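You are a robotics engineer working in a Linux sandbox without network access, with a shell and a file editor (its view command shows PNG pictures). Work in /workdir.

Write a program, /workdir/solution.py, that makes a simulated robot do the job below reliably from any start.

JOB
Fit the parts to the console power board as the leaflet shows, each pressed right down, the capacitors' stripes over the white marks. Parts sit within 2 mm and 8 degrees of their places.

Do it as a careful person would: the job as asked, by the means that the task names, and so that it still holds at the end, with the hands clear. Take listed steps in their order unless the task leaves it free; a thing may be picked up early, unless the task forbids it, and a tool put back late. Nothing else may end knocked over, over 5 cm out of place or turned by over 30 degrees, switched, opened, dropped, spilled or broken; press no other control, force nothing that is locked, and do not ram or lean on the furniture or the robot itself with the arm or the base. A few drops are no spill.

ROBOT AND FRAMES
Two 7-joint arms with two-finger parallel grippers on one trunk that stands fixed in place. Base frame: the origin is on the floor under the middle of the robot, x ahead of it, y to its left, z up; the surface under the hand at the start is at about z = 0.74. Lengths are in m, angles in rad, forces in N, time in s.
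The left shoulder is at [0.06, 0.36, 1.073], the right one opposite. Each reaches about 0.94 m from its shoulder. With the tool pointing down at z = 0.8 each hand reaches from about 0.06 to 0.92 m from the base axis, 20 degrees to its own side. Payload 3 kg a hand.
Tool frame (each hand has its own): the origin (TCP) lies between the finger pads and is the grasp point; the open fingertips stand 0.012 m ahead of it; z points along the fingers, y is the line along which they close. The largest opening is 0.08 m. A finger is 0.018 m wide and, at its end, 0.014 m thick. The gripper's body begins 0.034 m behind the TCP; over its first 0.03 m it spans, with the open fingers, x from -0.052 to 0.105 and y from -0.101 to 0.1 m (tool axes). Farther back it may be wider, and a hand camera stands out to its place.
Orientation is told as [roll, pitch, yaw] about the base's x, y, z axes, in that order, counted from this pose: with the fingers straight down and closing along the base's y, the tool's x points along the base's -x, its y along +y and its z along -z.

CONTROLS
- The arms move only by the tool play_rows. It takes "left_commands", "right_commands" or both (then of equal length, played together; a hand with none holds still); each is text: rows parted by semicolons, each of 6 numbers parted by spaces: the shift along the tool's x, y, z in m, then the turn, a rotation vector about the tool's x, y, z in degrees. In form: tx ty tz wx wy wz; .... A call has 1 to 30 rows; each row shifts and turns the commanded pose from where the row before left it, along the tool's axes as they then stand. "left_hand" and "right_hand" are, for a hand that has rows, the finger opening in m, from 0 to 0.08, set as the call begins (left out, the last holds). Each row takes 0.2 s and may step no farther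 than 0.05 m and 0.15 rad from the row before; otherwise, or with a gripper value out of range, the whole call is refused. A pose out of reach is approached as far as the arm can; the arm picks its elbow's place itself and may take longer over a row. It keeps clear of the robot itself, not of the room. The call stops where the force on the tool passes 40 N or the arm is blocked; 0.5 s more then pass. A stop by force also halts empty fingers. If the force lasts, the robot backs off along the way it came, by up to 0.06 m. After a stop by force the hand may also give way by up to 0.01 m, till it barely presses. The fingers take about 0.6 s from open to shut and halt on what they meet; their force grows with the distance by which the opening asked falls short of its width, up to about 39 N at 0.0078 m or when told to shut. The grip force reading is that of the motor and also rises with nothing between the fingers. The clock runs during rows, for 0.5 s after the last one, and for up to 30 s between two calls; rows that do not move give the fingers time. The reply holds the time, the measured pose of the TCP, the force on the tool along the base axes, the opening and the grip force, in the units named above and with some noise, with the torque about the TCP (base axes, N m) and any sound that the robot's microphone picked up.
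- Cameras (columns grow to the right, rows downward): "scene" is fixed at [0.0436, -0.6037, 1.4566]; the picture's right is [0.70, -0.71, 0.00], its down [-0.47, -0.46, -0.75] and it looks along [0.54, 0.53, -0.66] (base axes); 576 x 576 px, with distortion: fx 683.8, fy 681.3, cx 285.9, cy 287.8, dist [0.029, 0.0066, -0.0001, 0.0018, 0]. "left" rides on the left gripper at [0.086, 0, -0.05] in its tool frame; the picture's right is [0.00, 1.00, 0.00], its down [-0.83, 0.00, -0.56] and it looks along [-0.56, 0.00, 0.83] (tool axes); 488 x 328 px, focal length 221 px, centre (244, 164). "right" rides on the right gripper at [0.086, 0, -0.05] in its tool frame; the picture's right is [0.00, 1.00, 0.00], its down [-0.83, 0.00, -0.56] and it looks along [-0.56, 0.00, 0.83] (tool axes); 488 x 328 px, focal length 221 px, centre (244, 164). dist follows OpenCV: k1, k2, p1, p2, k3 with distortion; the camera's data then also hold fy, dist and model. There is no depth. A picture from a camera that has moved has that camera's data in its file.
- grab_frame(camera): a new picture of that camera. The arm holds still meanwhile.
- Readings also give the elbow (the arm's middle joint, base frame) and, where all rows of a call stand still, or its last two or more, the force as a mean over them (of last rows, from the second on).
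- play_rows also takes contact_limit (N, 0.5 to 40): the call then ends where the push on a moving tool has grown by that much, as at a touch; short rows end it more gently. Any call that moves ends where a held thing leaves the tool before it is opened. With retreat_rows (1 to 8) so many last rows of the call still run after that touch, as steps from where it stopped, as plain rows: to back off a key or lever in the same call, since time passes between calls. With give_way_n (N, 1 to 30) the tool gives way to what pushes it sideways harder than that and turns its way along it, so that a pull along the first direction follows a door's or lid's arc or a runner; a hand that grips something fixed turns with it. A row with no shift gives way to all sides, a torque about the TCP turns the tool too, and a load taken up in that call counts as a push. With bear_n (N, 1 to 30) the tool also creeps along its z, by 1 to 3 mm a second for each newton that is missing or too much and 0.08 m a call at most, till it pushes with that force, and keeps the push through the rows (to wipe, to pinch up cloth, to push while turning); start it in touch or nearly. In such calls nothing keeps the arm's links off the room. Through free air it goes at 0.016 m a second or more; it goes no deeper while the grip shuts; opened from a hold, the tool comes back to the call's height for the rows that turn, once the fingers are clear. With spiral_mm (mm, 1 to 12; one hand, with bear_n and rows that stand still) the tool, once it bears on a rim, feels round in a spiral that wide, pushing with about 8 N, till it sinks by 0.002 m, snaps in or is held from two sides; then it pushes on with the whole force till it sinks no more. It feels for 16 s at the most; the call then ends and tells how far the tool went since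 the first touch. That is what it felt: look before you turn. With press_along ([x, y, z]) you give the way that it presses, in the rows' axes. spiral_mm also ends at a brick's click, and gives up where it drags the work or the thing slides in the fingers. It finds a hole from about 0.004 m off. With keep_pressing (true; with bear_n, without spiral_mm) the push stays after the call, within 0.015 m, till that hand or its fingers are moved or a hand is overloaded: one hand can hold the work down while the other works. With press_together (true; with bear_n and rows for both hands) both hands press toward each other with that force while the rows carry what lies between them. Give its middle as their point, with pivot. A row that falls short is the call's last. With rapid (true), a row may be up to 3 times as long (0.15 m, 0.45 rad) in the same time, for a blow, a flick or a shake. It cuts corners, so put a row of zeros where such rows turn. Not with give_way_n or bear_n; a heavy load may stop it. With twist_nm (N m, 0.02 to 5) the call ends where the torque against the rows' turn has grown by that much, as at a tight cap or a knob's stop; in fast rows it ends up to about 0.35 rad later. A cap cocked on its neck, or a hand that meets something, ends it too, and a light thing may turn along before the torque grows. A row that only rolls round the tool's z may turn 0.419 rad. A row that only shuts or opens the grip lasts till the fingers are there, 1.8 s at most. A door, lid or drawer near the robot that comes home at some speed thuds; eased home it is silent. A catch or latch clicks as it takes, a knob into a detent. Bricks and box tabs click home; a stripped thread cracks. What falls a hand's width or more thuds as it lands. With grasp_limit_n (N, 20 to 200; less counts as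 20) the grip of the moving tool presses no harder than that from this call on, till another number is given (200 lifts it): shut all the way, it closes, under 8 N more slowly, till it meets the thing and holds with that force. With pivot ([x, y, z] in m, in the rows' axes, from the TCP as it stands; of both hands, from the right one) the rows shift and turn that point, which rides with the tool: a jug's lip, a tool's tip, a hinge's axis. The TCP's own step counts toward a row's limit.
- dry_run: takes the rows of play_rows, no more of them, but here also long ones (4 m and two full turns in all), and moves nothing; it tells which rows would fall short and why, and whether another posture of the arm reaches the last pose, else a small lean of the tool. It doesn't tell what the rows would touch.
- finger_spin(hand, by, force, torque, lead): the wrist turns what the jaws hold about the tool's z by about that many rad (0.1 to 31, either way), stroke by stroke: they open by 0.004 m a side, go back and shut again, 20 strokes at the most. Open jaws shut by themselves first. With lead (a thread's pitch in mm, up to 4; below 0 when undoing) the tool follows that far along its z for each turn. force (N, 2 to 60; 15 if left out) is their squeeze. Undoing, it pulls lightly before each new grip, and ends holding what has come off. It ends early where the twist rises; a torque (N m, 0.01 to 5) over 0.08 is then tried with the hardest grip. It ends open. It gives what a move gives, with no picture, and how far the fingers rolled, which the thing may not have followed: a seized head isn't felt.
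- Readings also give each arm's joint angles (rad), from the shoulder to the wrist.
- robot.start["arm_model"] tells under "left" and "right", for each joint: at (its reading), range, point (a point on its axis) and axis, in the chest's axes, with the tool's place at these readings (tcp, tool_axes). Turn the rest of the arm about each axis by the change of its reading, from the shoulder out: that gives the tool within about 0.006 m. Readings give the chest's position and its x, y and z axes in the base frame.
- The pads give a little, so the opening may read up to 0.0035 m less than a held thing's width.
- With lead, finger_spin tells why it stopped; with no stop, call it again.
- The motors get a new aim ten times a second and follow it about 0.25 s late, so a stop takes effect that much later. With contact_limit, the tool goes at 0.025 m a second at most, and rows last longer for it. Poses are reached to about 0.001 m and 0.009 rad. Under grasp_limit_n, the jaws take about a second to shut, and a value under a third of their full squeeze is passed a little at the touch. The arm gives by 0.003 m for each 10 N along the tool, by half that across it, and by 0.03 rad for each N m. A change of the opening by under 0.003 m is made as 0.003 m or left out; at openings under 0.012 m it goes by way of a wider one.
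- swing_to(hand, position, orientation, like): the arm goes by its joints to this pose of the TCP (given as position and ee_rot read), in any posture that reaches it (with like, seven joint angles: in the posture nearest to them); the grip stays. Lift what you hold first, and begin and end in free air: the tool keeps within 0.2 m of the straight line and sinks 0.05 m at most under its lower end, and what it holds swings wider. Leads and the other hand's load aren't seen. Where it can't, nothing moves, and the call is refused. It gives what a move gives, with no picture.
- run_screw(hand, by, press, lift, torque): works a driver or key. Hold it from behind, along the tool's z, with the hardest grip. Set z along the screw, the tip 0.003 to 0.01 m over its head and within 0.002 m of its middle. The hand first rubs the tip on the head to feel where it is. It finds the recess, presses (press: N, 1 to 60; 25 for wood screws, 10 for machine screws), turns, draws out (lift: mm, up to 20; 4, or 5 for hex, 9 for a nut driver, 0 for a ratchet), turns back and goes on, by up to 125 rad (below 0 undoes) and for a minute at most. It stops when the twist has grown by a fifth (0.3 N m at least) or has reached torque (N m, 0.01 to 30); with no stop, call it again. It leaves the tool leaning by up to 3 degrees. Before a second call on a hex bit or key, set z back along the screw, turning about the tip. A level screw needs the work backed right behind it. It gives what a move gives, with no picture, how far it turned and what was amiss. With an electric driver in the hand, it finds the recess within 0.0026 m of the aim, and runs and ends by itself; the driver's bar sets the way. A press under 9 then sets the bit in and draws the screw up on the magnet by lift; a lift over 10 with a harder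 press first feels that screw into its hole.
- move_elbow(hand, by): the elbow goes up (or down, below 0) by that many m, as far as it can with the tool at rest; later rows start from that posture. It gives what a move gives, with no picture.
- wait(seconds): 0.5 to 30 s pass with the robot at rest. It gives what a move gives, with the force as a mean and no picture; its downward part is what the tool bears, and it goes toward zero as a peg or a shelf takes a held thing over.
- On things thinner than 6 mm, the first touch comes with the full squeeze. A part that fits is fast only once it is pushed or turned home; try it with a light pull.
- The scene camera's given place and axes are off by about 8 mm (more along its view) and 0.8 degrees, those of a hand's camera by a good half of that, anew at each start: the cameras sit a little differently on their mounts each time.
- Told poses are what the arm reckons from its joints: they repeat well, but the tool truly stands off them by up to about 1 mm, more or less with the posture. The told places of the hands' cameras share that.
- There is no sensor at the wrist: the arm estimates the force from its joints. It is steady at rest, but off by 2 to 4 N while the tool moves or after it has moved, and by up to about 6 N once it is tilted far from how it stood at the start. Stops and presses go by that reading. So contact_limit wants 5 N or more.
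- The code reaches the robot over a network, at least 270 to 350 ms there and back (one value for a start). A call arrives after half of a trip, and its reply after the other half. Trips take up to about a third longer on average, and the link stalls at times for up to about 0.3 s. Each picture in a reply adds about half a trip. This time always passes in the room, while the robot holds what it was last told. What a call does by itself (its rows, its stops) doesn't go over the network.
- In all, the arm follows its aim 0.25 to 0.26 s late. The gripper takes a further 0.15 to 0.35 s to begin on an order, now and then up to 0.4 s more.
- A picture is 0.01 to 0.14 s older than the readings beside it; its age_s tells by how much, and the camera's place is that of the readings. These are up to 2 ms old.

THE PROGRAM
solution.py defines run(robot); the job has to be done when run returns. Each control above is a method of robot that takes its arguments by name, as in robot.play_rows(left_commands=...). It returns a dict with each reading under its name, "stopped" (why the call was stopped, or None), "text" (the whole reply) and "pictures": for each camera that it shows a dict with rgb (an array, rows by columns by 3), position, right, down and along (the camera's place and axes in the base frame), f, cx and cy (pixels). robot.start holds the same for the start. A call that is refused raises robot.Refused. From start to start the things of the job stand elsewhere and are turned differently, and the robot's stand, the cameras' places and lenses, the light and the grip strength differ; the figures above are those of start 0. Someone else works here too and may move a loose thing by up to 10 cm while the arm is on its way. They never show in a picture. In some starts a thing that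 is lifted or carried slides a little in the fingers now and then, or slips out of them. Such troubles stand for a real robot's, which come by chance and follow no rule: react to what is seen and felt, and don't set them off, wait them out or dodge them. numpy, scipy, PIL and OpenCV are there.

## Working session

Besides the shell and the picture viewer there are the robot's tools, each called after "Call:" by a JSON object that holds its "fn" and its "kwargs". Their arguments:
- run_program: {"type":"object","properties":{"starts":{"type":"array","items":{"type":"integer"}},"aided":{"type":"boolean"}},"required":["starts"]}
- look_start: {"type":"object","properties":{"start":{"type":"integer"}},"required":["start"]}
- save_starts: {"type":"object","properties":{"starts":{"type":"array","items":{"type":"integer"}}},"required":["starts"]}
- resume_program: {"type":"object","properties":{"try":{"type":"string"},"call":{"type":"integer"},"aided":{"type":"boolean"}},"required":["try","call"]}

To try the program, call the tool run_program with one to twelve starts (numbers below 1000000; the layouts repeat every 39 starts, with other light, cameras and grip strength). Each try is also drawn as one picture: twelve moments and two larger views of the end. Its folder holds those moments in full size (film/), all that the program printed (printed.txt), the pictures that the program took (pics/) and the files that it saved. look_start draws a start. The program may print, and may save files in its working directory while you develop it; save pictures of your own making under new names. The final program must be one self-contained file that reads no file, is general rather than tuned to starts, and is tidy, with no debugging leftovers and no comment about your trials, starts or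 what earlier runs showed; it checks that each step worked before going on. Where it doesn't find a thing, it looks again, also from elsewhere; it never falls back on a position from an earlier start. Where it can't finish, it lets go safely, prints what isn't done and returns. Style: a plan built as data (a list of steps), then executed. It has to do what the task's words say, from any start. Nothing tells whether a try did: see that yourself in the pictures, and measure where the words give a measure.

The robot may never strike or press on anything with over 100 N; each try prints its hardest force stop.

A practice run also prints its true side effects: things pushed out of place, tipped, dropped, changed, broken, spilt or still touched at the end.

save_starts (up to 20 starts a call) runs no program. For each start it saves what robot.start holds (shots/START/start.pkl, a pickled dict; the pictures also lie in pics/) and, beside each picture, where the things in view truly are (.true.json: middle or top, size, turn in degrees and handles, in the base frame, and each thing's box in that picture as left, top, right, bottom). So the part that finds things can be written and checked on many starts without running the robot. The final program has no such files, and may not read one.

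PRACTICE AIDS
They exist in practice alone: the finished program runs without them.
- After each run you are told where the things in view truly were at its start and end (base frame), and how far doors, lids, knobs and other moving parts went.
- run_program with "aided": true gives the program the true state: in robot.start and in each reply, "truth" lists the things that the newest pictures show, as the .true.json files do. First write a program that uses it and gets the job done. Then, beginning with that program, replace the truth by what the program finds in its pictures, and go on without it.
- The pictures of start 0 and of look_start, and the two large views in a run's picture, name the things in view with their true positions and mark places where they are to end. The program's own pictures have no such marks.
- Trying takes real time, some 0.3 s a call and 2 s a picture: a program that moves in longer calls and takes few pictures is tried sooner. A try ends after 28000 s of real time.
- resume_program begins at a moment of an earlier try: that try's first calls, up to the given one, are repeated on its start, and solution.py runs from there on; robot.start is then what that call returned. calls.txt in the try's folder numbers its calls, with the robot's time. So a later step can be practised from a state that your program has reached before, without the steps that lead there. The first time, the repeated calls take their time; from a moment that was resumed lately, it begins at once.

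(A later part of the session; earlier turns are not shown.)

View /workdir/v/a.png

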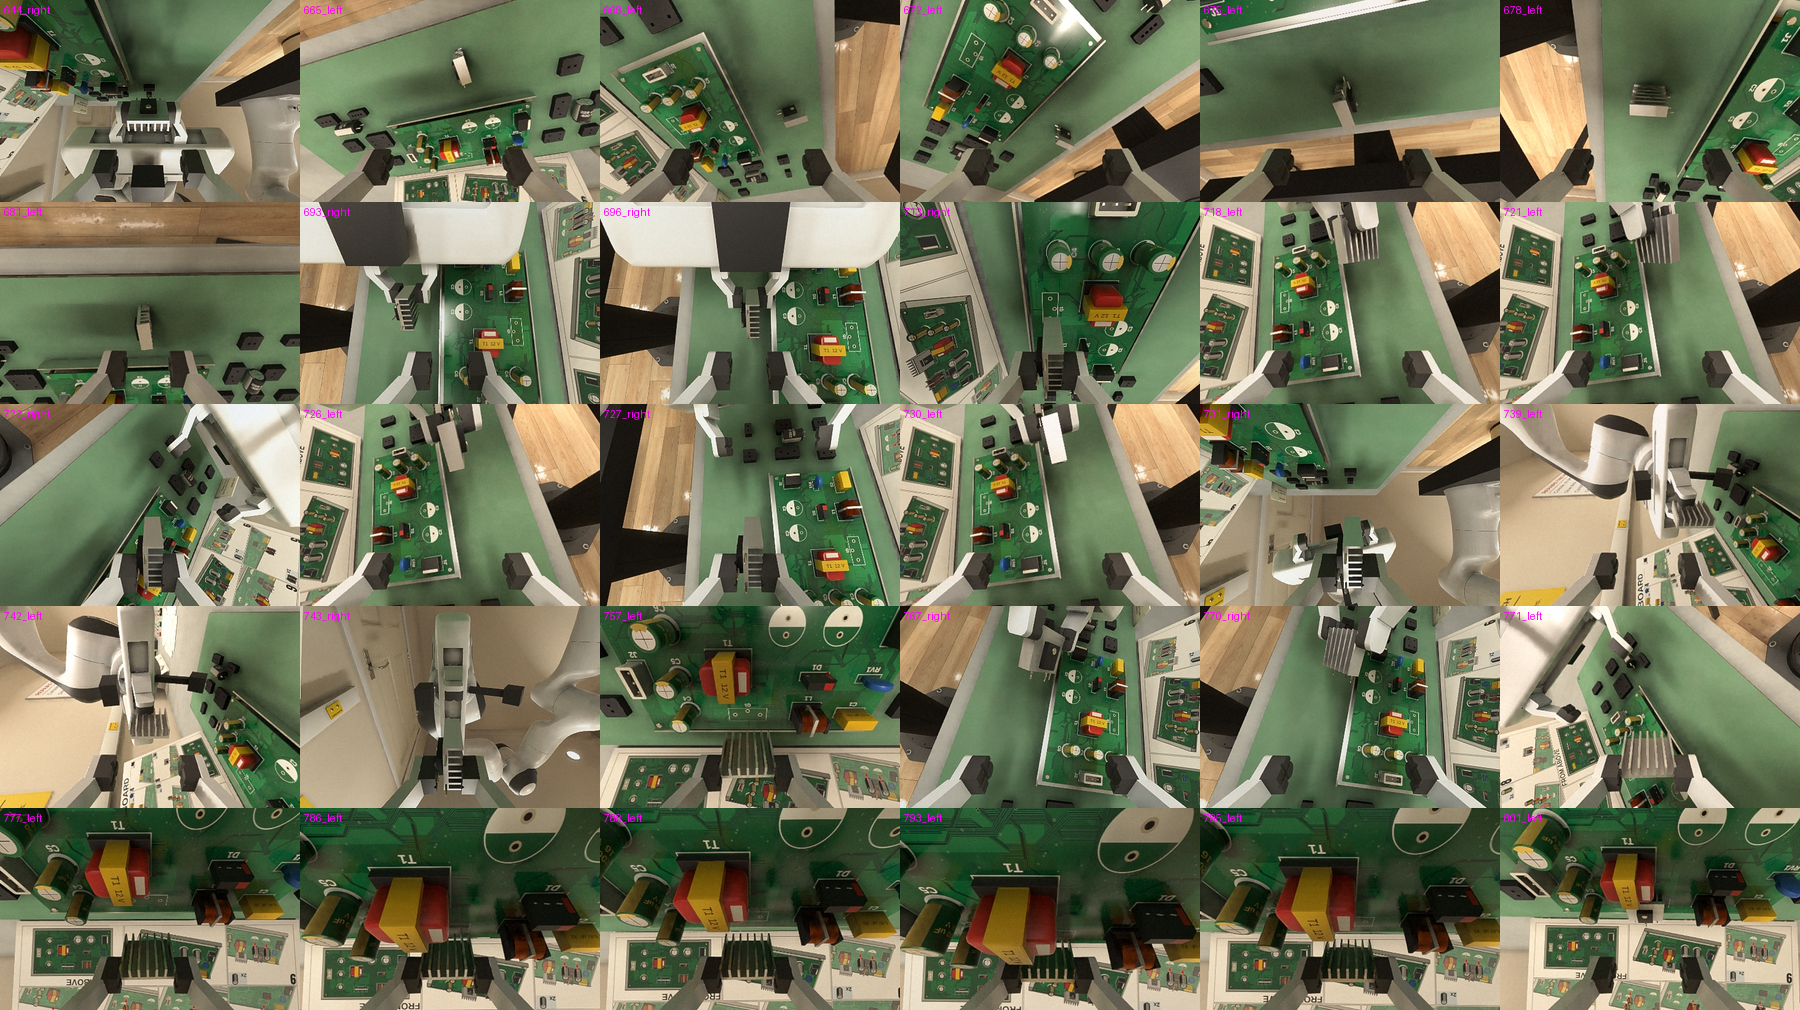

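View /workdir/v/b.png

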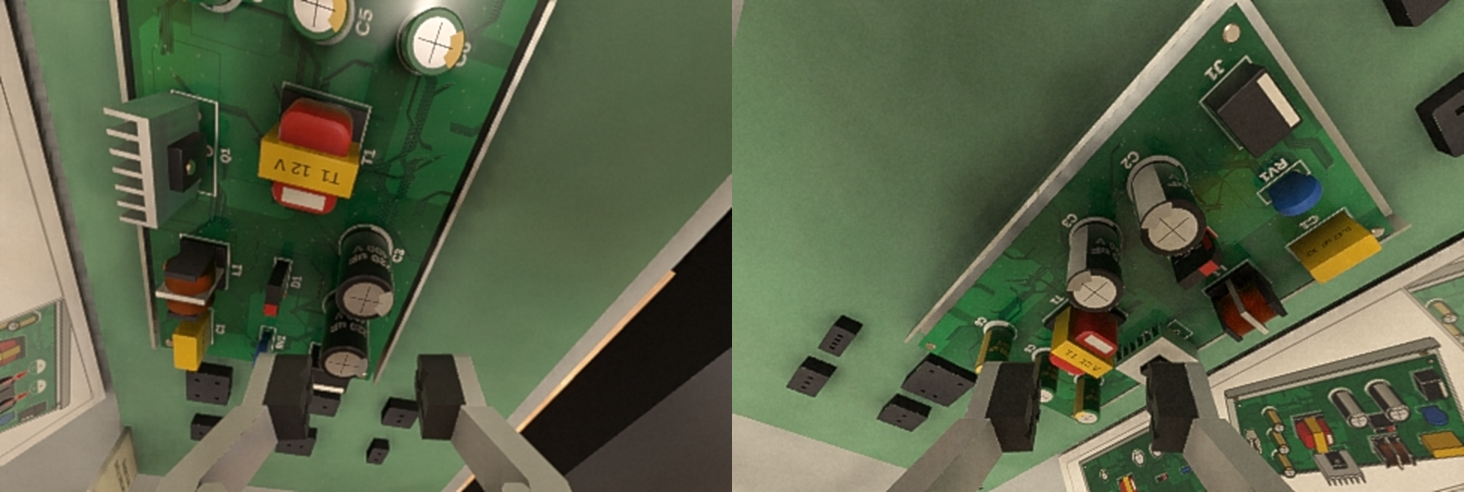

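```bash
cd /workdir && md5sum solution.py /tmp/final_v2.py && wc -l solution.py src/*.py && cat src/85_fitter.py
```

```text
ef9e88da81dd169953869a7998d83e85  solution.py
ef9e88da81dd169953869a7998d83e85  /tmp/final_v2.py
  2807 solution.py
    22 src/00_head.py
    68 src/10_geom.py
   201 src/20_models.py
   201 src/30_board.py
   233 src/40_fit.py
   159 src/50_search.py
    98 src/60_solids.py
   284 src/65_arms.py
   418 src/70_bench.py
   414 src/75_grasps.py
   241 src/80_work.py
   495 src/85_fitter.py
    29 src/99_run.py
  5670 total


# ------------------------------------------------------------------------- handling the parts

PRESS = 25.0                # N, to push a part home
PULL = 4.5 * MM             # of lift, which pulls with about 13 N on a part that does not follow
HOVER = 36 * MM             # of a part's underside over the board, before it goes down
SHADE = 0.45                # how much darker than usual a part may show under a hand
MOST_MOVES = 30             # for one footprint
MOST_SURVEYS = 4            # of the whole table, for one footprint
MOST_MISSES = 4             # with one hold on a part
PALM_SHAPE = Shape(box(21, 101, (-140, -34), "other"))


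def in_hand(arm, view):
    """A view in the frame of the tool that holds a part, with that hand hiding what it covers."""
    view = replace(view, camera=inverse(arm.tool) @ view.camera, dim=SHADE)
    fingers, window = finger_shape(arm.opening), (0, 0, *view.hidden.shape[::-1])
    labels = draw(fingers, inverse(view.camera), view.lens, window)[0]
    jaws = np.array([0] + [material == "black" for material in fingers.materials], np.uint8)[labels]
    view.ground = GROUNDS.index("jaw") * cv2.dilate(jaws, np.ones((3, 3), np.uint8))
    if view.hand != arm.hand:
        palm = draw(PALM_SHAPE, inverse(view.camera), view.lens, window)[1]
        view.hidden = np.max([view.hidden, palm, finger_nearness(view, np.eye(4), arm.opening)], 0)
    return view


def grip_freedom(load):
    """How a part may sit between two flat pads: options for fitting it in the tool frame."""
    spin = 15 if KINDS[load.name].round else 0.5
    return {"axes": frame(load.pose[:3, 2], np.cross(Y, load.pose[:3, 2])), "spread": (4, 2, 4, 0.5, 3, spin)}


def refitted_in_hand(load, views, tilts):
    """A held part as the views show it, which may have swung between the pads by about one of these angles."""
    def swung(angle):
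        return replace(load, pose=pose(rotation=turn(Y, angle)) @ load.pose)

    options = [fitted_part(swung(angle), views, **grip_freedom(swung(angle))) for angle in tilts]
    return max(options, key=lambda part: part.gain - 0.5 * angle_between(part.pose, load.pose))


def sought_in_hand(load, views):
    """A held part as the views show it, which may have slid any way between the pads."""
    shifts = [reach * MM * turn(Y, angle) @ X for reach, step in ((0, 360), (7, 60), (14, 45)) for angle in range(0, 360, step)]
    options = [refitted_in_hand(replace(load, pose=shifted(load.pose, shift)), views, (0, 30, -30)) for shift in shifts]
    return max(options, key=lambda part: part.gain * (1 - 10 * np.linalg.norm(part.middle - load.middle)))


def held_grasp(arm):
    return Grasp(inverse(arm.load.pose), round(arm.span + 0.8 * MM, 4), 1.0)


class Fitter(Worker):
    """Takes the parts from the table, turns them over between the hands and presses them into the board."""

    def __init__(self, robot):
        super().__init__(robot)
        self.detours = 0            # how often a part was laid down again on the way to the present footprint
        self.surveys = 0            # how often the table was searched for its part
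        self.phantoms = 0           # how many parts in a row a closer look did not bear out

    def fit(self, place):
        """Work towards one footprint, move by move, until its part is home."""
        name = PLACES[place][0]
        self.detours = self.setbacks = self.surveys = self.phantoms = 0
        self.bench.fumbles = []
        for arm in self.arms:
            arm.mishaps = []
        for _ in range(MOST_MOVES):
            try:
                self.advance(Planner(self.bench, self.arms, place, SET_DOWN_COST * (1 + self.detours)))
            except FAULTS:
                trace("TROUBLE", __import__("sys").exc_info()[1], "" if isinstance(__import__("sys").exc_info()[1], Trouble) else "CRASH " + __import__("traceback").format_exc())  # DBG
                self.setbacks += 1
                self.errand[0].mishaps.append(self.errand[1])
                for arm in self.arms:
                    arm.misses += 1
                self.recover()
            if place in self.bench.fitted:
                return
            if self.surveys >= MOST_SURVEYS and not self.bench.candidates(name) and not any(arm.load for arm in self.arms):
                raise Trouble(f"the {name} for {place} is nowhere to be seen")
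        raise Trouble(f"the {name} did not go into {place}")

    def advance(self, planner):
        """Make the move that the state of the hands calls for."""
        arm = next((arm for arm in self.arms if arm.load), None)
        if arm is None:
            parts, litter = self.bench.candidates(planner.name), self.bench.near(self.bench.seat(planner.place)[:3, 3])
            if self.rig.missing:
                return self.search_round()
            if litter and self.setbacks % 4 < 3:
                return self.clear_away(litter[0], planner)
            return self.fetch(planner, parts) if parts else self.search_table(planner.name)
        if arm.load.name == planner.name and arm.misses < MOST_MISSES:
            if seatings(self.bench, arm, planner.place, [held_grasp(arm)], 0.3 * MM):
                return self.insert(arm, planner.place)
            taker = self.rig.other(arm)
            cost, giving, taking = best_pair([held_grasp(arm)], planner.finals[taker.hand], 1.8 * MM)
            meeting = meeting_pose(self.bench, arm, giving, taker, taking) if cost < planner.detour + 1.5 else None
            if meeting is not None:
                return self.hand_over(arm, meeting, taking, planner.finals[taker.hand])
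        return self.set_down(arm, planner)

    def nearest_arm(self, point):
        return self.rig.arms["left" if point[1] > 0 else "right"]

    def search_round(self):
        """Look for a part round the point at which it went missing."""
        bench, (name, point), self.rig.missing = self.bench, self.rig.missing, None
        point, known = np.r_[point[:2], bench.tray[2, 3]], len(bench.candidates(name))
        trace("search round", name, point * 1e3)  # DBG
        views = self.look_around(self.nearest_arm(point), point, 0, (0.22, 0.28), 3)
        keep("search", views, bench=bench, name=name, point=point)  # DBG
        centre = apply(inverse(bench.tray), point)[:2]
        bench.discover(views, centre, (0.16, 0.16))
        if len(bench.candidates(name)) <= known:
            bench.comb(name, views, centre, (0.085, 0.085))

    def search_table(self, name):
        """Map the whole table anew, each time from other sides, and comb it for a part that does not show."""
        bench, self.surveys = self.bench, self.surveys + 1
        trace("search table", name)  # DBG
        views = [view for arm in self.arms for view in self.survey(arm, (0, 40, -40)[self.surveys % 3])]
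        bench.locate_leaflet(views)
        bench.locate_tray(views)
        views = [bench.backdrop(view) for view in views]
        views += self.look_around(self.nearest_arm(bench.board[:3, 3]), bench.board[:3, 3], 90 * (self.surveys % 2), (0.22, 0.28))
        keep("survey", views, bench=bench, name=name)  # DBG
        bench.loose = []
        bench.discover(views, *TABLE_REGION)
        for region in ((apply(inverse(bench.tray), bench.board[:3, 3])[:2], BOARD_HALF + 15 * MM), TABLE_REGION):
            if not bench.candidates(name):
                bench.comb(name, views, *region)

    def fetch(self, planner, parts):
        """Have a close look at the handiest of these parts, then pick it up or make room for that."""
        (_, arm, grasp), part = min(((planner.choose(part), part) for part in parts), key=lambda option: option[0][0])
        point = part.middle
        yaw = yaw_and_lean(part.pose @ grasp.pose)[0] if grasp else 0
        views = self.look_around(arm or self.nearest_arm(point), point, yaw, (0.135, 0.18, 0.24))
        keep("review", views, before=part, bench=self.bench)  # DBG
        known = len(self.bench.candidates(planner.name))
        part = self.bench.review(views, part)
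        self.phantoms = 0 if part else self.phantoms + 1
        if part is None:
            if len(self.bench.candidates(planner.name)) < known and self.phantoms % 3:
                self.rig.missing = planner.name, point
            raise Trouble("the part is not where it was")
        cost, arm, grasp = planner.choose(part)
        trace("fetch", planner.place, round(cost, 1), arm and arm.hand, grasp and (grasp.pose[:3, 3] * 1e3, grasp.pose[:3, 2], round(grasp.hold, 2), grasp.opening))  # DBG
        if cost > planner.detour + 3.5:
            cost, arm, grasp = min((cost, arm, grasp), planner.snatch(part), key=lambda option: option[0])
            trace("  or", round(cost, 1), grasp and (grasp.rough, yaw_and_lean(part.pose @ grasp.pose), grasp.width, grasp.opening))  # DBG
            (effort, *way), (toil, neighbour) = planner.push(part), planner.blocker(part)
            trace("  push would cost", round(effort, 1), "clearing", round(toil, 1), neighbour and neighbour.name)  # DBG
            if toil < min(effort, cost):
                return self.clear_away(neighbour, planner)
            if effort < cost:
                return self.push(part, *way)
        if grasp is None:
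            raise Trouble(f"the {part.name} cannot be got at")
        return self.pick(arm, part, grasp)

    def clear_away(self, part, planner):
        """Fetch a part that lies in the way; unless it is the one that is wanted, the next move lays it aside."""
        trace("clear away", part.name, part.middle * 1e3)  # DBG
        self.fetch(planner if part.name == planner.name else planner.for_litter(part), [part])

    def pick(self, arm, part, grasp):
        rig, bench = self.rig, self.bench
        self.go(arm, part.pose @ grasp.pose @ pose(-APPROACH * Z), grasp.opening)
        view = replace(bench.backdrop(rig.look(arm)), dim=SHADE)
        if not part.planted and bench.best_views([view], part.middle):
            fresh = fitted_part(part, [view], spread=(3, 3, 0.3, 0.5, 0.5, 5), stages=(2, 1, 1, 0, 0))
            keep("hover", [view], before=part, after=fresh)  # DBG
            trace("  hover", (fresh.middle - part.middle) * 1e3, round(angle_between(fresh.pose, part.pose), 1), round(fresh.gain), round(fresh.share, 2))  # DBG
            if fresh.share > 0.4 * part.share and np.linalg.norm(fresh.middle - part.middle) < 4 * MM:
                part.pose = fresh.pose
            elif not arm.bad_luck(arm.tool):
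                raise Trouble("the part has moved")
        goal = part.pose @ grasp.pose
        try:
            self.close_in(arm, goal)
            slack = arm.force
            self.take_hold(arm, part, grasp)
            self.draw_out(arm, slack)
        except Trouble:
            bench.fumbles.append(goal)
            self.let_go(arm, grasp.opening)
            raise
        bench.loose.remove(part)
        arm.misses += MOST_MISSES * grasp.rough
        rig.slide(arm, shifted(arm.aim, 0.055 * Z))

    def draw_out(self, arm, slack):
        """Ease a part off the table; if its pins stick in a pad, work them loose by twisting under a light pull."""
        start = shifted(arm.aim, GIVE * np.clip((arm.force - slack) * (1, 1, 0), -20, 20))
        upright = (start @ arm.load.pose)[2, 2] > 0.9
        for _ in range(12):
            goal = shifted(start, (arm.tool[2, 3] + PULL - start[2, 3]) * Z)
            self.rig.play(arm, [between(arm.aim, goal, 0.5), goal, goal])
            trace("  draw out", arm.force - slack, round((goal[2, 3] - arm.tool[2, 3]) * 1e3, 1), round((goal[2, 3] - start[2, 3]) * 1e3, 1))  # DBG
            if goal[2, 3] - arm.tool[2, 3] < 0.55 * PULL or arm.force[2] - slack[2] > -6:
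                return
            if not upright:
                break
            axis = apply(goal, arm.load.middle)
            angles = ((8, 16, 16, 8, 0, -8, -16, -16, -8, 0) * 3)
            self.rig.play(arm, [pose(axis - turn(Z, angle) @ axis, turn(Z, angle)) @ goal for angle in angles])
            arm.misses = 1
        raise Trouble("the part is stuck")

    def close_in(self, arm, goal):
        """Bring open fingers round a part, feeling for anything in their way."""
        self.rig.slide(arm, goal @ pose(-24 * MM * Z))
        self.rig.settle(arm, goal @ pose(-24 * MM * Z))
        reply = self.rig.play(arm, straight(arm.aim, goal, 0.005), contact_limit=TOUCH)
        trace("  close in", to_vector(inverse(goal) @ arm.tool)[:3] * 1e3)  # DBG
        if not reply["stopped"]:
            self.rig.settle(arm, goal)
        if distance(arm.tool, goal) > 2.5 * MM:
            raise Trouble("the fingers met something on their way")

    def take_hold(self, arm, part, grasp):
        """Shut the fingers and make sure that the part is between them."""
        self.rig.grip(arm, 0.0)
        trace("  grip", round(arm.opening * 1e3, 1), "of", grasp.width * 1e3)  # DBG
        if not (0.45 if grasp.rough else 0.6) * grasp.width - 1 * MM < arm.opening < grasp.width + 3 * MM:
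            raise Trouble("the fingers did not meet the part")
        x, _, z = (inverse(arm.tool) @ part.pose @ grasp.pose)[:3, 3]
        arm.load = replace(part, pose=pose((x, 0, z)) @ inverse(grasp.pose), planted=False)
        arm.span, arm.misses = arm.opening, int(arm.opening > grasp.width + 2 * MM)

    def let_go(self, arm, opening):
        """Open the fingers this far and draw them back."""
        arm.load = None
        self.rig.grip(arm, opening)
        self.rig.slide(arm, arm.aim @ pose(-APPROACH * Z))

    def measure(self, arm, before, views):
        """Bring what was known of a held part up to date from views in its holder's frame."""
        part = refitted_in_hand(before, views, (0, 20, -20))
        slid = np.linalg.norm(part.middle - before.middle) > 4 * MM or part.pose[:3, 2] @ before.pose[:3, 2] < 0.99
        if slid or arm.misses or not part.credible:
            views = [*views, in_hand(arm, self.rig.look(arm, False))]
            part = sought_in_hand(before, views)
        arm.load = best_way_round(part, views, **grip_freedom(part))
        part = arm.load  # DBG
        trace("  measure", to_vector(part.pose @ inverse(before.pose))[3:] * 57.3, (part.middle - before.middle) * 1e3, round(part.gain), round(part.share, 2))  # DBG
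        keep("measure", views, before=before, after=part, tool=arm.tool, opening=arm.opening, hand=arm.hand)  # DBG

    def hand_over(self, giver, meeting, taking, choices):
        """Pass a part to the other hand, which takes it from its top."""
        rig, taker = self.rig, self.rig.other(giver)
        trace("meet", apply(inverse(self.bench.tray), (meeting @ taking.pose)[:3, 3]) * 1e3)  # DBG
        self.go(giver, meeting @ inverse(giver.load.pose))
        ready = meeting @ taking.pose @ pose(-APPROACH * Z)
        asides = [ready @ pose((0, side * 0.045, -0.01)) for side in (1, -1)]
        room = gaps(HAND_BODY + finger_solids(OPEN), asides, giver.solids().at(giver.tool) + self.bench.obstacles(), 0.06)
        sights = [[pose(point) for point in np.linspace(apply(T, CAMERA_PLACE), meeting[:3, 3], 12)] for T in asides]
        sights = [gaps(solid(1, 1, 1), line, HAND_BODY.at(giver.tool), 0.012).min() for line in sights]
        views = []
        for stop in (asides[np.argmax(np.minimum(room, 0.02) + 0.5 * np.array(sights) + 0.1 * room)], ready):
            self.travel(taker, stop, taking.opening)
            views.append(in_hand(giver, rig.look(taker, False)))
        self.measure(giver, giver.load, views)
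        part_pose = giver.tool @ giver.load.pose
        choices = [grasp for grasp in choices if angle_between(part_pose @ grasp.pose, taker.aim) < 50]
        _, _, taking = best_pair([held_grasp(giver)], within_reach(taker, choices, part_pose), 1.2 * MM)
        if taking is None:
            raise Trouble("the part sits otherwise in the fingers than was planned")
        goal = part_pose @ taking.pose
        trace("hand over", taking.pose[:3, 3] * 1e3, taking.pose[:3, 1], round(taking.hold, 2))  # DBG
        self.travel(taker, goal @ pose(-APPROACH * Z), taking.opening)
        try:
            self.close_in(taker, goal)
            self.take_hold(taker, replace(giver.load, pose=part_pose), taking)
        except Trouble:
            self.let_go(taker, taking.opening)
            raise
        self.let_go(giver, max(giver.span + 8 * MM, NARROWEST))

    def inspect(self, arm):
        """Show a held part to the other hand's camera from two sides, and from more while it is in doubt."""
        viewer, side, before = self.rig.other(arm), arm.side, arm.load
        height, obstacles = KINDS[before.name].size[2] * MM, self.bench.obstacles()
        rotation, sight = turn(X, 52 * side) @ pointing(-75 * side), turn(X, 40 * side) @ -Z
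        turns = [turn(X, -50 * side) @ pointing(yaw * side) for yaw in (-40, 40, 140, 95, -90)]
        for spot, _ in handling_spots(self.bench, before.name):
            point = spot + 0.12 * Z
            post = pose(point - (0.105 + 0.7 * height) * sight - rotation @ CAMERA_PLACE, rotation)
            stances = [pose(point - R @ apply(before.pose, 0.3 * height * Z), R) for R in turns]
            stances = [T for T in stances if arm.strain_at(T) < 0.8 and gaps(arm.solids(), T, obstacles)[0] > 8 * MM]
            if len(stances) > 2 and viewer.strain_at(post) < 0.8 and gaps(viewer.solids(), post, obstacles)[0] > 8 * MM:
                break
        else:
            raise Trouble("there is no room to look at the part")
        trace("inspect", apply(inverse(self.bench.tray), point) * 1e3, len(stances))  # DBG
        self.go(arm, stances[0])
        self.travel(viewer, post, OPEN)
        views = [in_hand(arm, self.rig.look(viewer, False))]
        for stance in stances[1:]:
            if (path := self.route(arm, stance)) is not None:
                self.rig.move(arm, path)
                views.append(in_hand(arm, self.rig.look(viewer, False)))
                self.measure(arm, before, views)
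                if min(arm.load.end_lead, arm.load.spin_lead) >= SURE and arm.load.credible:
                    return

    def as_held(self, arm, view):
        """The held part as the holder's own picture shows it, or None if it has slid in the fingers."""
        own, load = in_hand(arm, view), arm.load
        part = refitted_in_hand(load, [own], (0,))
        before, after = (own.project(apply(T, KINDS[load.name].shape.corners))[0] for T in (load.pose, part.pose))
        shift = np.linalg.norm(np.mean(after - before, 0))
        keep("slide", [own], before=load, after=part, tool=arm.tool)  # DBG
        trace("  slide", round(shift, 1), (part.middle - load.middle) * 1e3, to_vector(part.pose @ inverse(load.pose))[3:] * 57.3, round(part.share, 2))  # DBG
        return part if shift < 5.5 and angle_between(part.pose, load.pose) < 8 and part.credible else None

    def insert(self, arm, place):
        """Set the held part on its footprint and press it home."""
        rig, bench = self.rig, self.bench
        checked = arm.misses > 0 or arm.load.spin_lead < SURE
        if checked:
            self.inspect(arm)
        ways = seatings(bench, arm, place, [held_grasp(arm)], 0.3 * MM)
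        if not ways:
            raise Trouble("the part sits otherwise in the fingers than was planned")
        grasp, seat = ways[0]
        self.go(arm, shifted(seat @ grasp.pose, HOVER * Z))
        view, hold = rig.look(arm, False), inverse(bench.board) @ seat
        if seen := self.as_held(arm, view):
            spin = to_vector(inverse(arm.load.pose) @ seen.pose)[5] * KINDS[seen.name].round
            hold = hold @ from_vector(np.r_[np.zeros(5), -spin / 2])
        elif not checked:
            raise Trouble("the part has slid in the fingers")
        if not self.track_board(arm, view):
            self.find_board_again(arm)
            self.go(arm, shifted(bench.board @ hold @ grasp.pose, HOVER * Z))
        if not self.press_home(arm, bench.board @ hold @ grasp.pose):
            rig.slide(arm, shifted(arm.aim, HOVER * Z))
            raise Trouble("the pins did not find their holes")
        bench.fitted.append(place)
        self.let_go(arm, grasp.opening)
        if not rig.snapped:
            print(f"The part on {place} holds fast, but was not heard to snap home.")
        view = rig.look(arm)
        self.track_board(arm, view)
        keep("seated", [view], before=Part(PLACES[place][0], bench.board @ hold), bench=bench)  # DBG
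        trace("FITTED", place)  # DBG

    def press_home(self, arm, goal):
        """Lower the held part until the tool is at its goal, feeling for the holes; tell whether it went in."""
        rig = self.rig
        rig.snapped = False
        rig.slide(arm, shifted(goal, 26 * MM * Z))
        rig.settle(arm, shifted(goal, 26 * MM * Z))
        if not rig.play(arm, straight(arm.aim, shifted(goal, 9 * MM * Z), 0.005), contact_limit=TOUCH)["stopped"]:
            rig.settle(arm, shifted(goal, 8.5 * MM * Z))
        trace("  above", (arm.tool[:3, 3] - goal[:3, 3]) * 1e3)  # DBG
        if arm.tool[2, 3] - goal[2, 3] > 14 * MM:
            return False
        rig.play(arm, [arm.aim] * 3, bear_n=PRESS, spiral_mm=4, press_along=list(-arm.aim[2, :3]))
        trace("  pressed", (arm.tool[:3, 3] - goal[:3, 3]) * 1e3, arm.force)  # DBG
        rig.ease_off(arm)
        return self.see_home(arm, goal)

    def see_home(self, arm, goal):
        """After a press that may have gone wrong, either get the part home (True) or draw it off the board (False)."""
        if not self.rig.snapped and arm.tool[2, 3] - goal[2, 3] < 1.5 * MM:
            self.drive_in(arm, goal, 0.0)
        for sway in (3 * MM, 5 * MM):
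            if not self.rig.snapped:
                if self.comes_free(arm):
                    return False
                self.drive_in(arm, goal, sway)
        return True

    def drive_in(self, arm, goal, sway):
        """Right a part that stands aslant in its holes, push it straight down and rock it round by so much."""
        bearing, deep = shifted(arm.aim, -2 * MM * Z), shifted(goal, -9 * MM * Z)
        corners = [arm.aim, bearing, shifted(goal, (bearing[2, 3] - goal[2, 3]) * Z), deep]
        path = [between(*leg, (row + 1) / rows) for *leg, rows in zip(corners, corners[1:], (2, 5, 8)) for row in range(rows)]
        path += [shifted(deep, sway * turn(Z, angle) @ X) for angle in range(0, 361, 30)] + [deep] * 2
        if not self.rig.play(arm, path, contact_limit=PRESS + 10)["stopped"]:
            arm.aim = deep
        trace("  driven in", (arm.tool[:3, 3] - goal[:3, 3]) * 1e3, arm.force, self.rig.snapped)  # DBG
        self.rig.play(arm, [arm.tool])

    def comes_free(self, arm):
        """Lift the held part a little off the board; if the board comes along, put both down again."""
        start, views = arm.aim, []
        for lift in (0, 12 * MM):
            self.rig.slide(arm, shifted(start, lift * Z), 0.004)
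            views.append(self.past_load(arm, self.rig.look(arm, False)))
        likeness = self.bench.board_likeness(views, apply(start, arm.load.middle))
        trace("  comes free", likeness)  # DBG
        keep("lift", views, bench=self.bench, point=apply(start, arm.load.middle))  # DBG
        if likeness < 0.5:
            self.rig.play(arm, straight(arm.aim, start, 0.003), contact_limit=TOUCH)
        return likeness >= 0.5

    def past_load(self, arm, view):
        """A view of the bench in which the held part, if any, hides what lies behind it."""
        view = self.bench.backdrop(view)
        if arm.load:
            local = inverse(view.camera) @ arm.tool @ arm.load.pose
            held = draw(KINDS[arm.load.name].shape, local, view.lens, (0, 0, *view.hidden.shape[::-1]))[1]
            view.hidden = np.maximum(view.hidden, held)
        return view

    def track_board(self, arm, view):
        """Follow the board in a view that the held part may partly block; False if it is not where it was."""
        view = self.past_load(arm, view)
        keep("footprint", [view], bench=self.bench)  # DBG
        return self.bench.track_board(view)

    def find_board_again(self, arm):
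        """Look at the board from higher up, and follow it if it has been moved."""
        bench, before = self.bench, self.bench.board
        views = [self.look_from(arm, viewpoint(before[:3, 3], 0.22, pointing(yaw, 10))) for yaw in (30, -30)]
        views = [view for view in views if view]
        if views:
            bench.locate_board(views)
            trace("board again", to_vector(inverse(before) @ bench.board) * 1e3)  # DBG
            keep("board", views, bench=bench, old=before)  # DBG
            if distance(before, bench.board) < 3 * MM and angle_between(before, bench.board) < 1.5:
                bench.board = before

    def set_down(self, arm, planner):
        """Lay the held part on a free patch of the mat, turned so that it is easy to take again."""
        bench, load = self.bench, arm.load
        body, obstacles, middle = part_solids(load.name), bench.obstacles(), KINDS[load.name].middle
        spots = [(u, v) for v in (-0.1, -0.075, -0.03, 0.02) for u in np.arange(-0.29, 0.3, 0.029)]
        spots = [apply(bench.tray, (*spot, 0)) for spot in sorted(spots, key=lambda spot: -spot[1] + 0.3 * abs(spot[0]))]
        spots = [spot for spot in spots if gaps(solid(34, 34, (1, 60), round=True), pose(spot), obstacles)[0] > 0]
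        options = []
        hand = HAND_BODY + finger_solids(min(arm.span + 16 * MM, OPEN), arm.span)
        for spot, pitch, yaw in itertools.product(spots[:10:2], resting_pitches(load), (0, 90, -90, 45, -45, 180)):
            lying = pose(rotation=pointing(yaw, pitch)) @ load.pose
            for fall, limit in itertools.product(np.array([0, 4, 8, 14, 22]) * MM, (50, 40, 30, 20)):
                held = pose(rotation=pointing(yaw, np.clip(pitch, -limit, limit)))
                goal, rest = (shifted(T, spot - (*apply(posed, middle)[:2], body.at(posed).extent(Z)[0] - lift))
                              for T, posed, lift in ((held, held @ load.pose, fall), (lying, lying, 0)))
                if gaps(hand, shifted(goal, 2 * MM * Z), obstacles)[0] > 0 and gaps(HAND_BODY, goal, obstacles)[0] > 5 * MM:
                    cost = 0.05 * max(0.0, abs(pitch) - limit) + 400 * fall + arm.strain_at(goal) + 2 * arm.bad_luck(goal)
                    options += [(cost, goal, Part(load.name, rest, share=1.0))] if np.isfinite(cost) else []
                    break
        if not options:
            raise Trouble("there is no free place to lay the part")
        options = sorted(options, key=lambda option: option[0])[:8]
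        if planner and load.name == planner.name:
            options.sort(key=lambda option: option[0] + planner.choose(option[2])[0])
        cost, goal, part = options[0]
        trace("set down", round(cost, 1), apply(inverse(bench.tray), part.middle) * 1e3, yaw_and_lean(goal))  # DBG
        self.go(arm, shifted(goal, 0.04 * Z))
        for _ in range(2):
            if distance(arm.tool, goal) > 5 * MM:
                self.rig.play(arm, straight(arm.aim, goal, 0.004) + [goal], contact_limit=TOUCH)
        bench.loose.append(part)
        self.detours += 1
        self.let_go(arm, min(arm.span + 16 * MM, OPEN))

    def push(self, part, arm, shove, shift):
        """Shove a part that the fingers cannot get round to a freer place."""
        trace("push", arm.hand, shift * 1e3, yaw_and_lean(shove.start), shove.opening, shove.drags)  # DBG
        rig, start = self.rig, shove.start
        self.go(arm, start @ pose(-APPROACH * Z), shove.opening)
        try:
            self.close_in(arm, start)
            if shove.drags:
                rig.play(arm, straight(arm.aim, shifted(start, -8 * MM * Z), 0.002), contact_limit=TOUCH)
                trace("  on top", (arm.tool[:3, 3] - start[:3, 3]) * 1e3, arm.force)  # DBG
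                rig.play(arm, [shifted(arm.tool, -1.5 * MM * Z)])
                trace("  bearing", (arm.tool[:3, 3] - start[:3, 3]) * 1e3, arm.force)  # DBG
            goal = shifted(arm.aim, shift * (1 + (not shove.drags) * 4 * MM / np.linalg.norm(shift)))
            rig.play(arm, straight(arm.aim, goal, 0.0012 if shove.drags else 0.003), contact_limit=TOUCH + 3)
            trace("  shoved", (arm.tool[:3, 3] - goal[:3, 3]) * 1e3, arm.force)  # DBG
            part.pose = shifted(part.pose, shift + (arm.tool[:3, 3] - goal[:3, 3]) * (1, 1, 0))
            rig.slide(arm, shifted(arm.aim, 8 * MM * Z) if shove.drags else between(arm.aim, start, 0.1))
        finally:
            rig.slide(arm, arm.aim @ pose(-APPROACH * Z))

    def stand_clear(self):
        """Lay down whatever a hand still holds, and take both hands away."""
        for arm in self.arms:
            for _ in range(3):
                with suppress(*FAULTS):
                    if arm.load:
                        self.set_down(arm, None)
                self.recover()
        for arm in sorted(self.arms, key=lambda arm: -arm.tool[2, 3]):
            self.park(arm)
```

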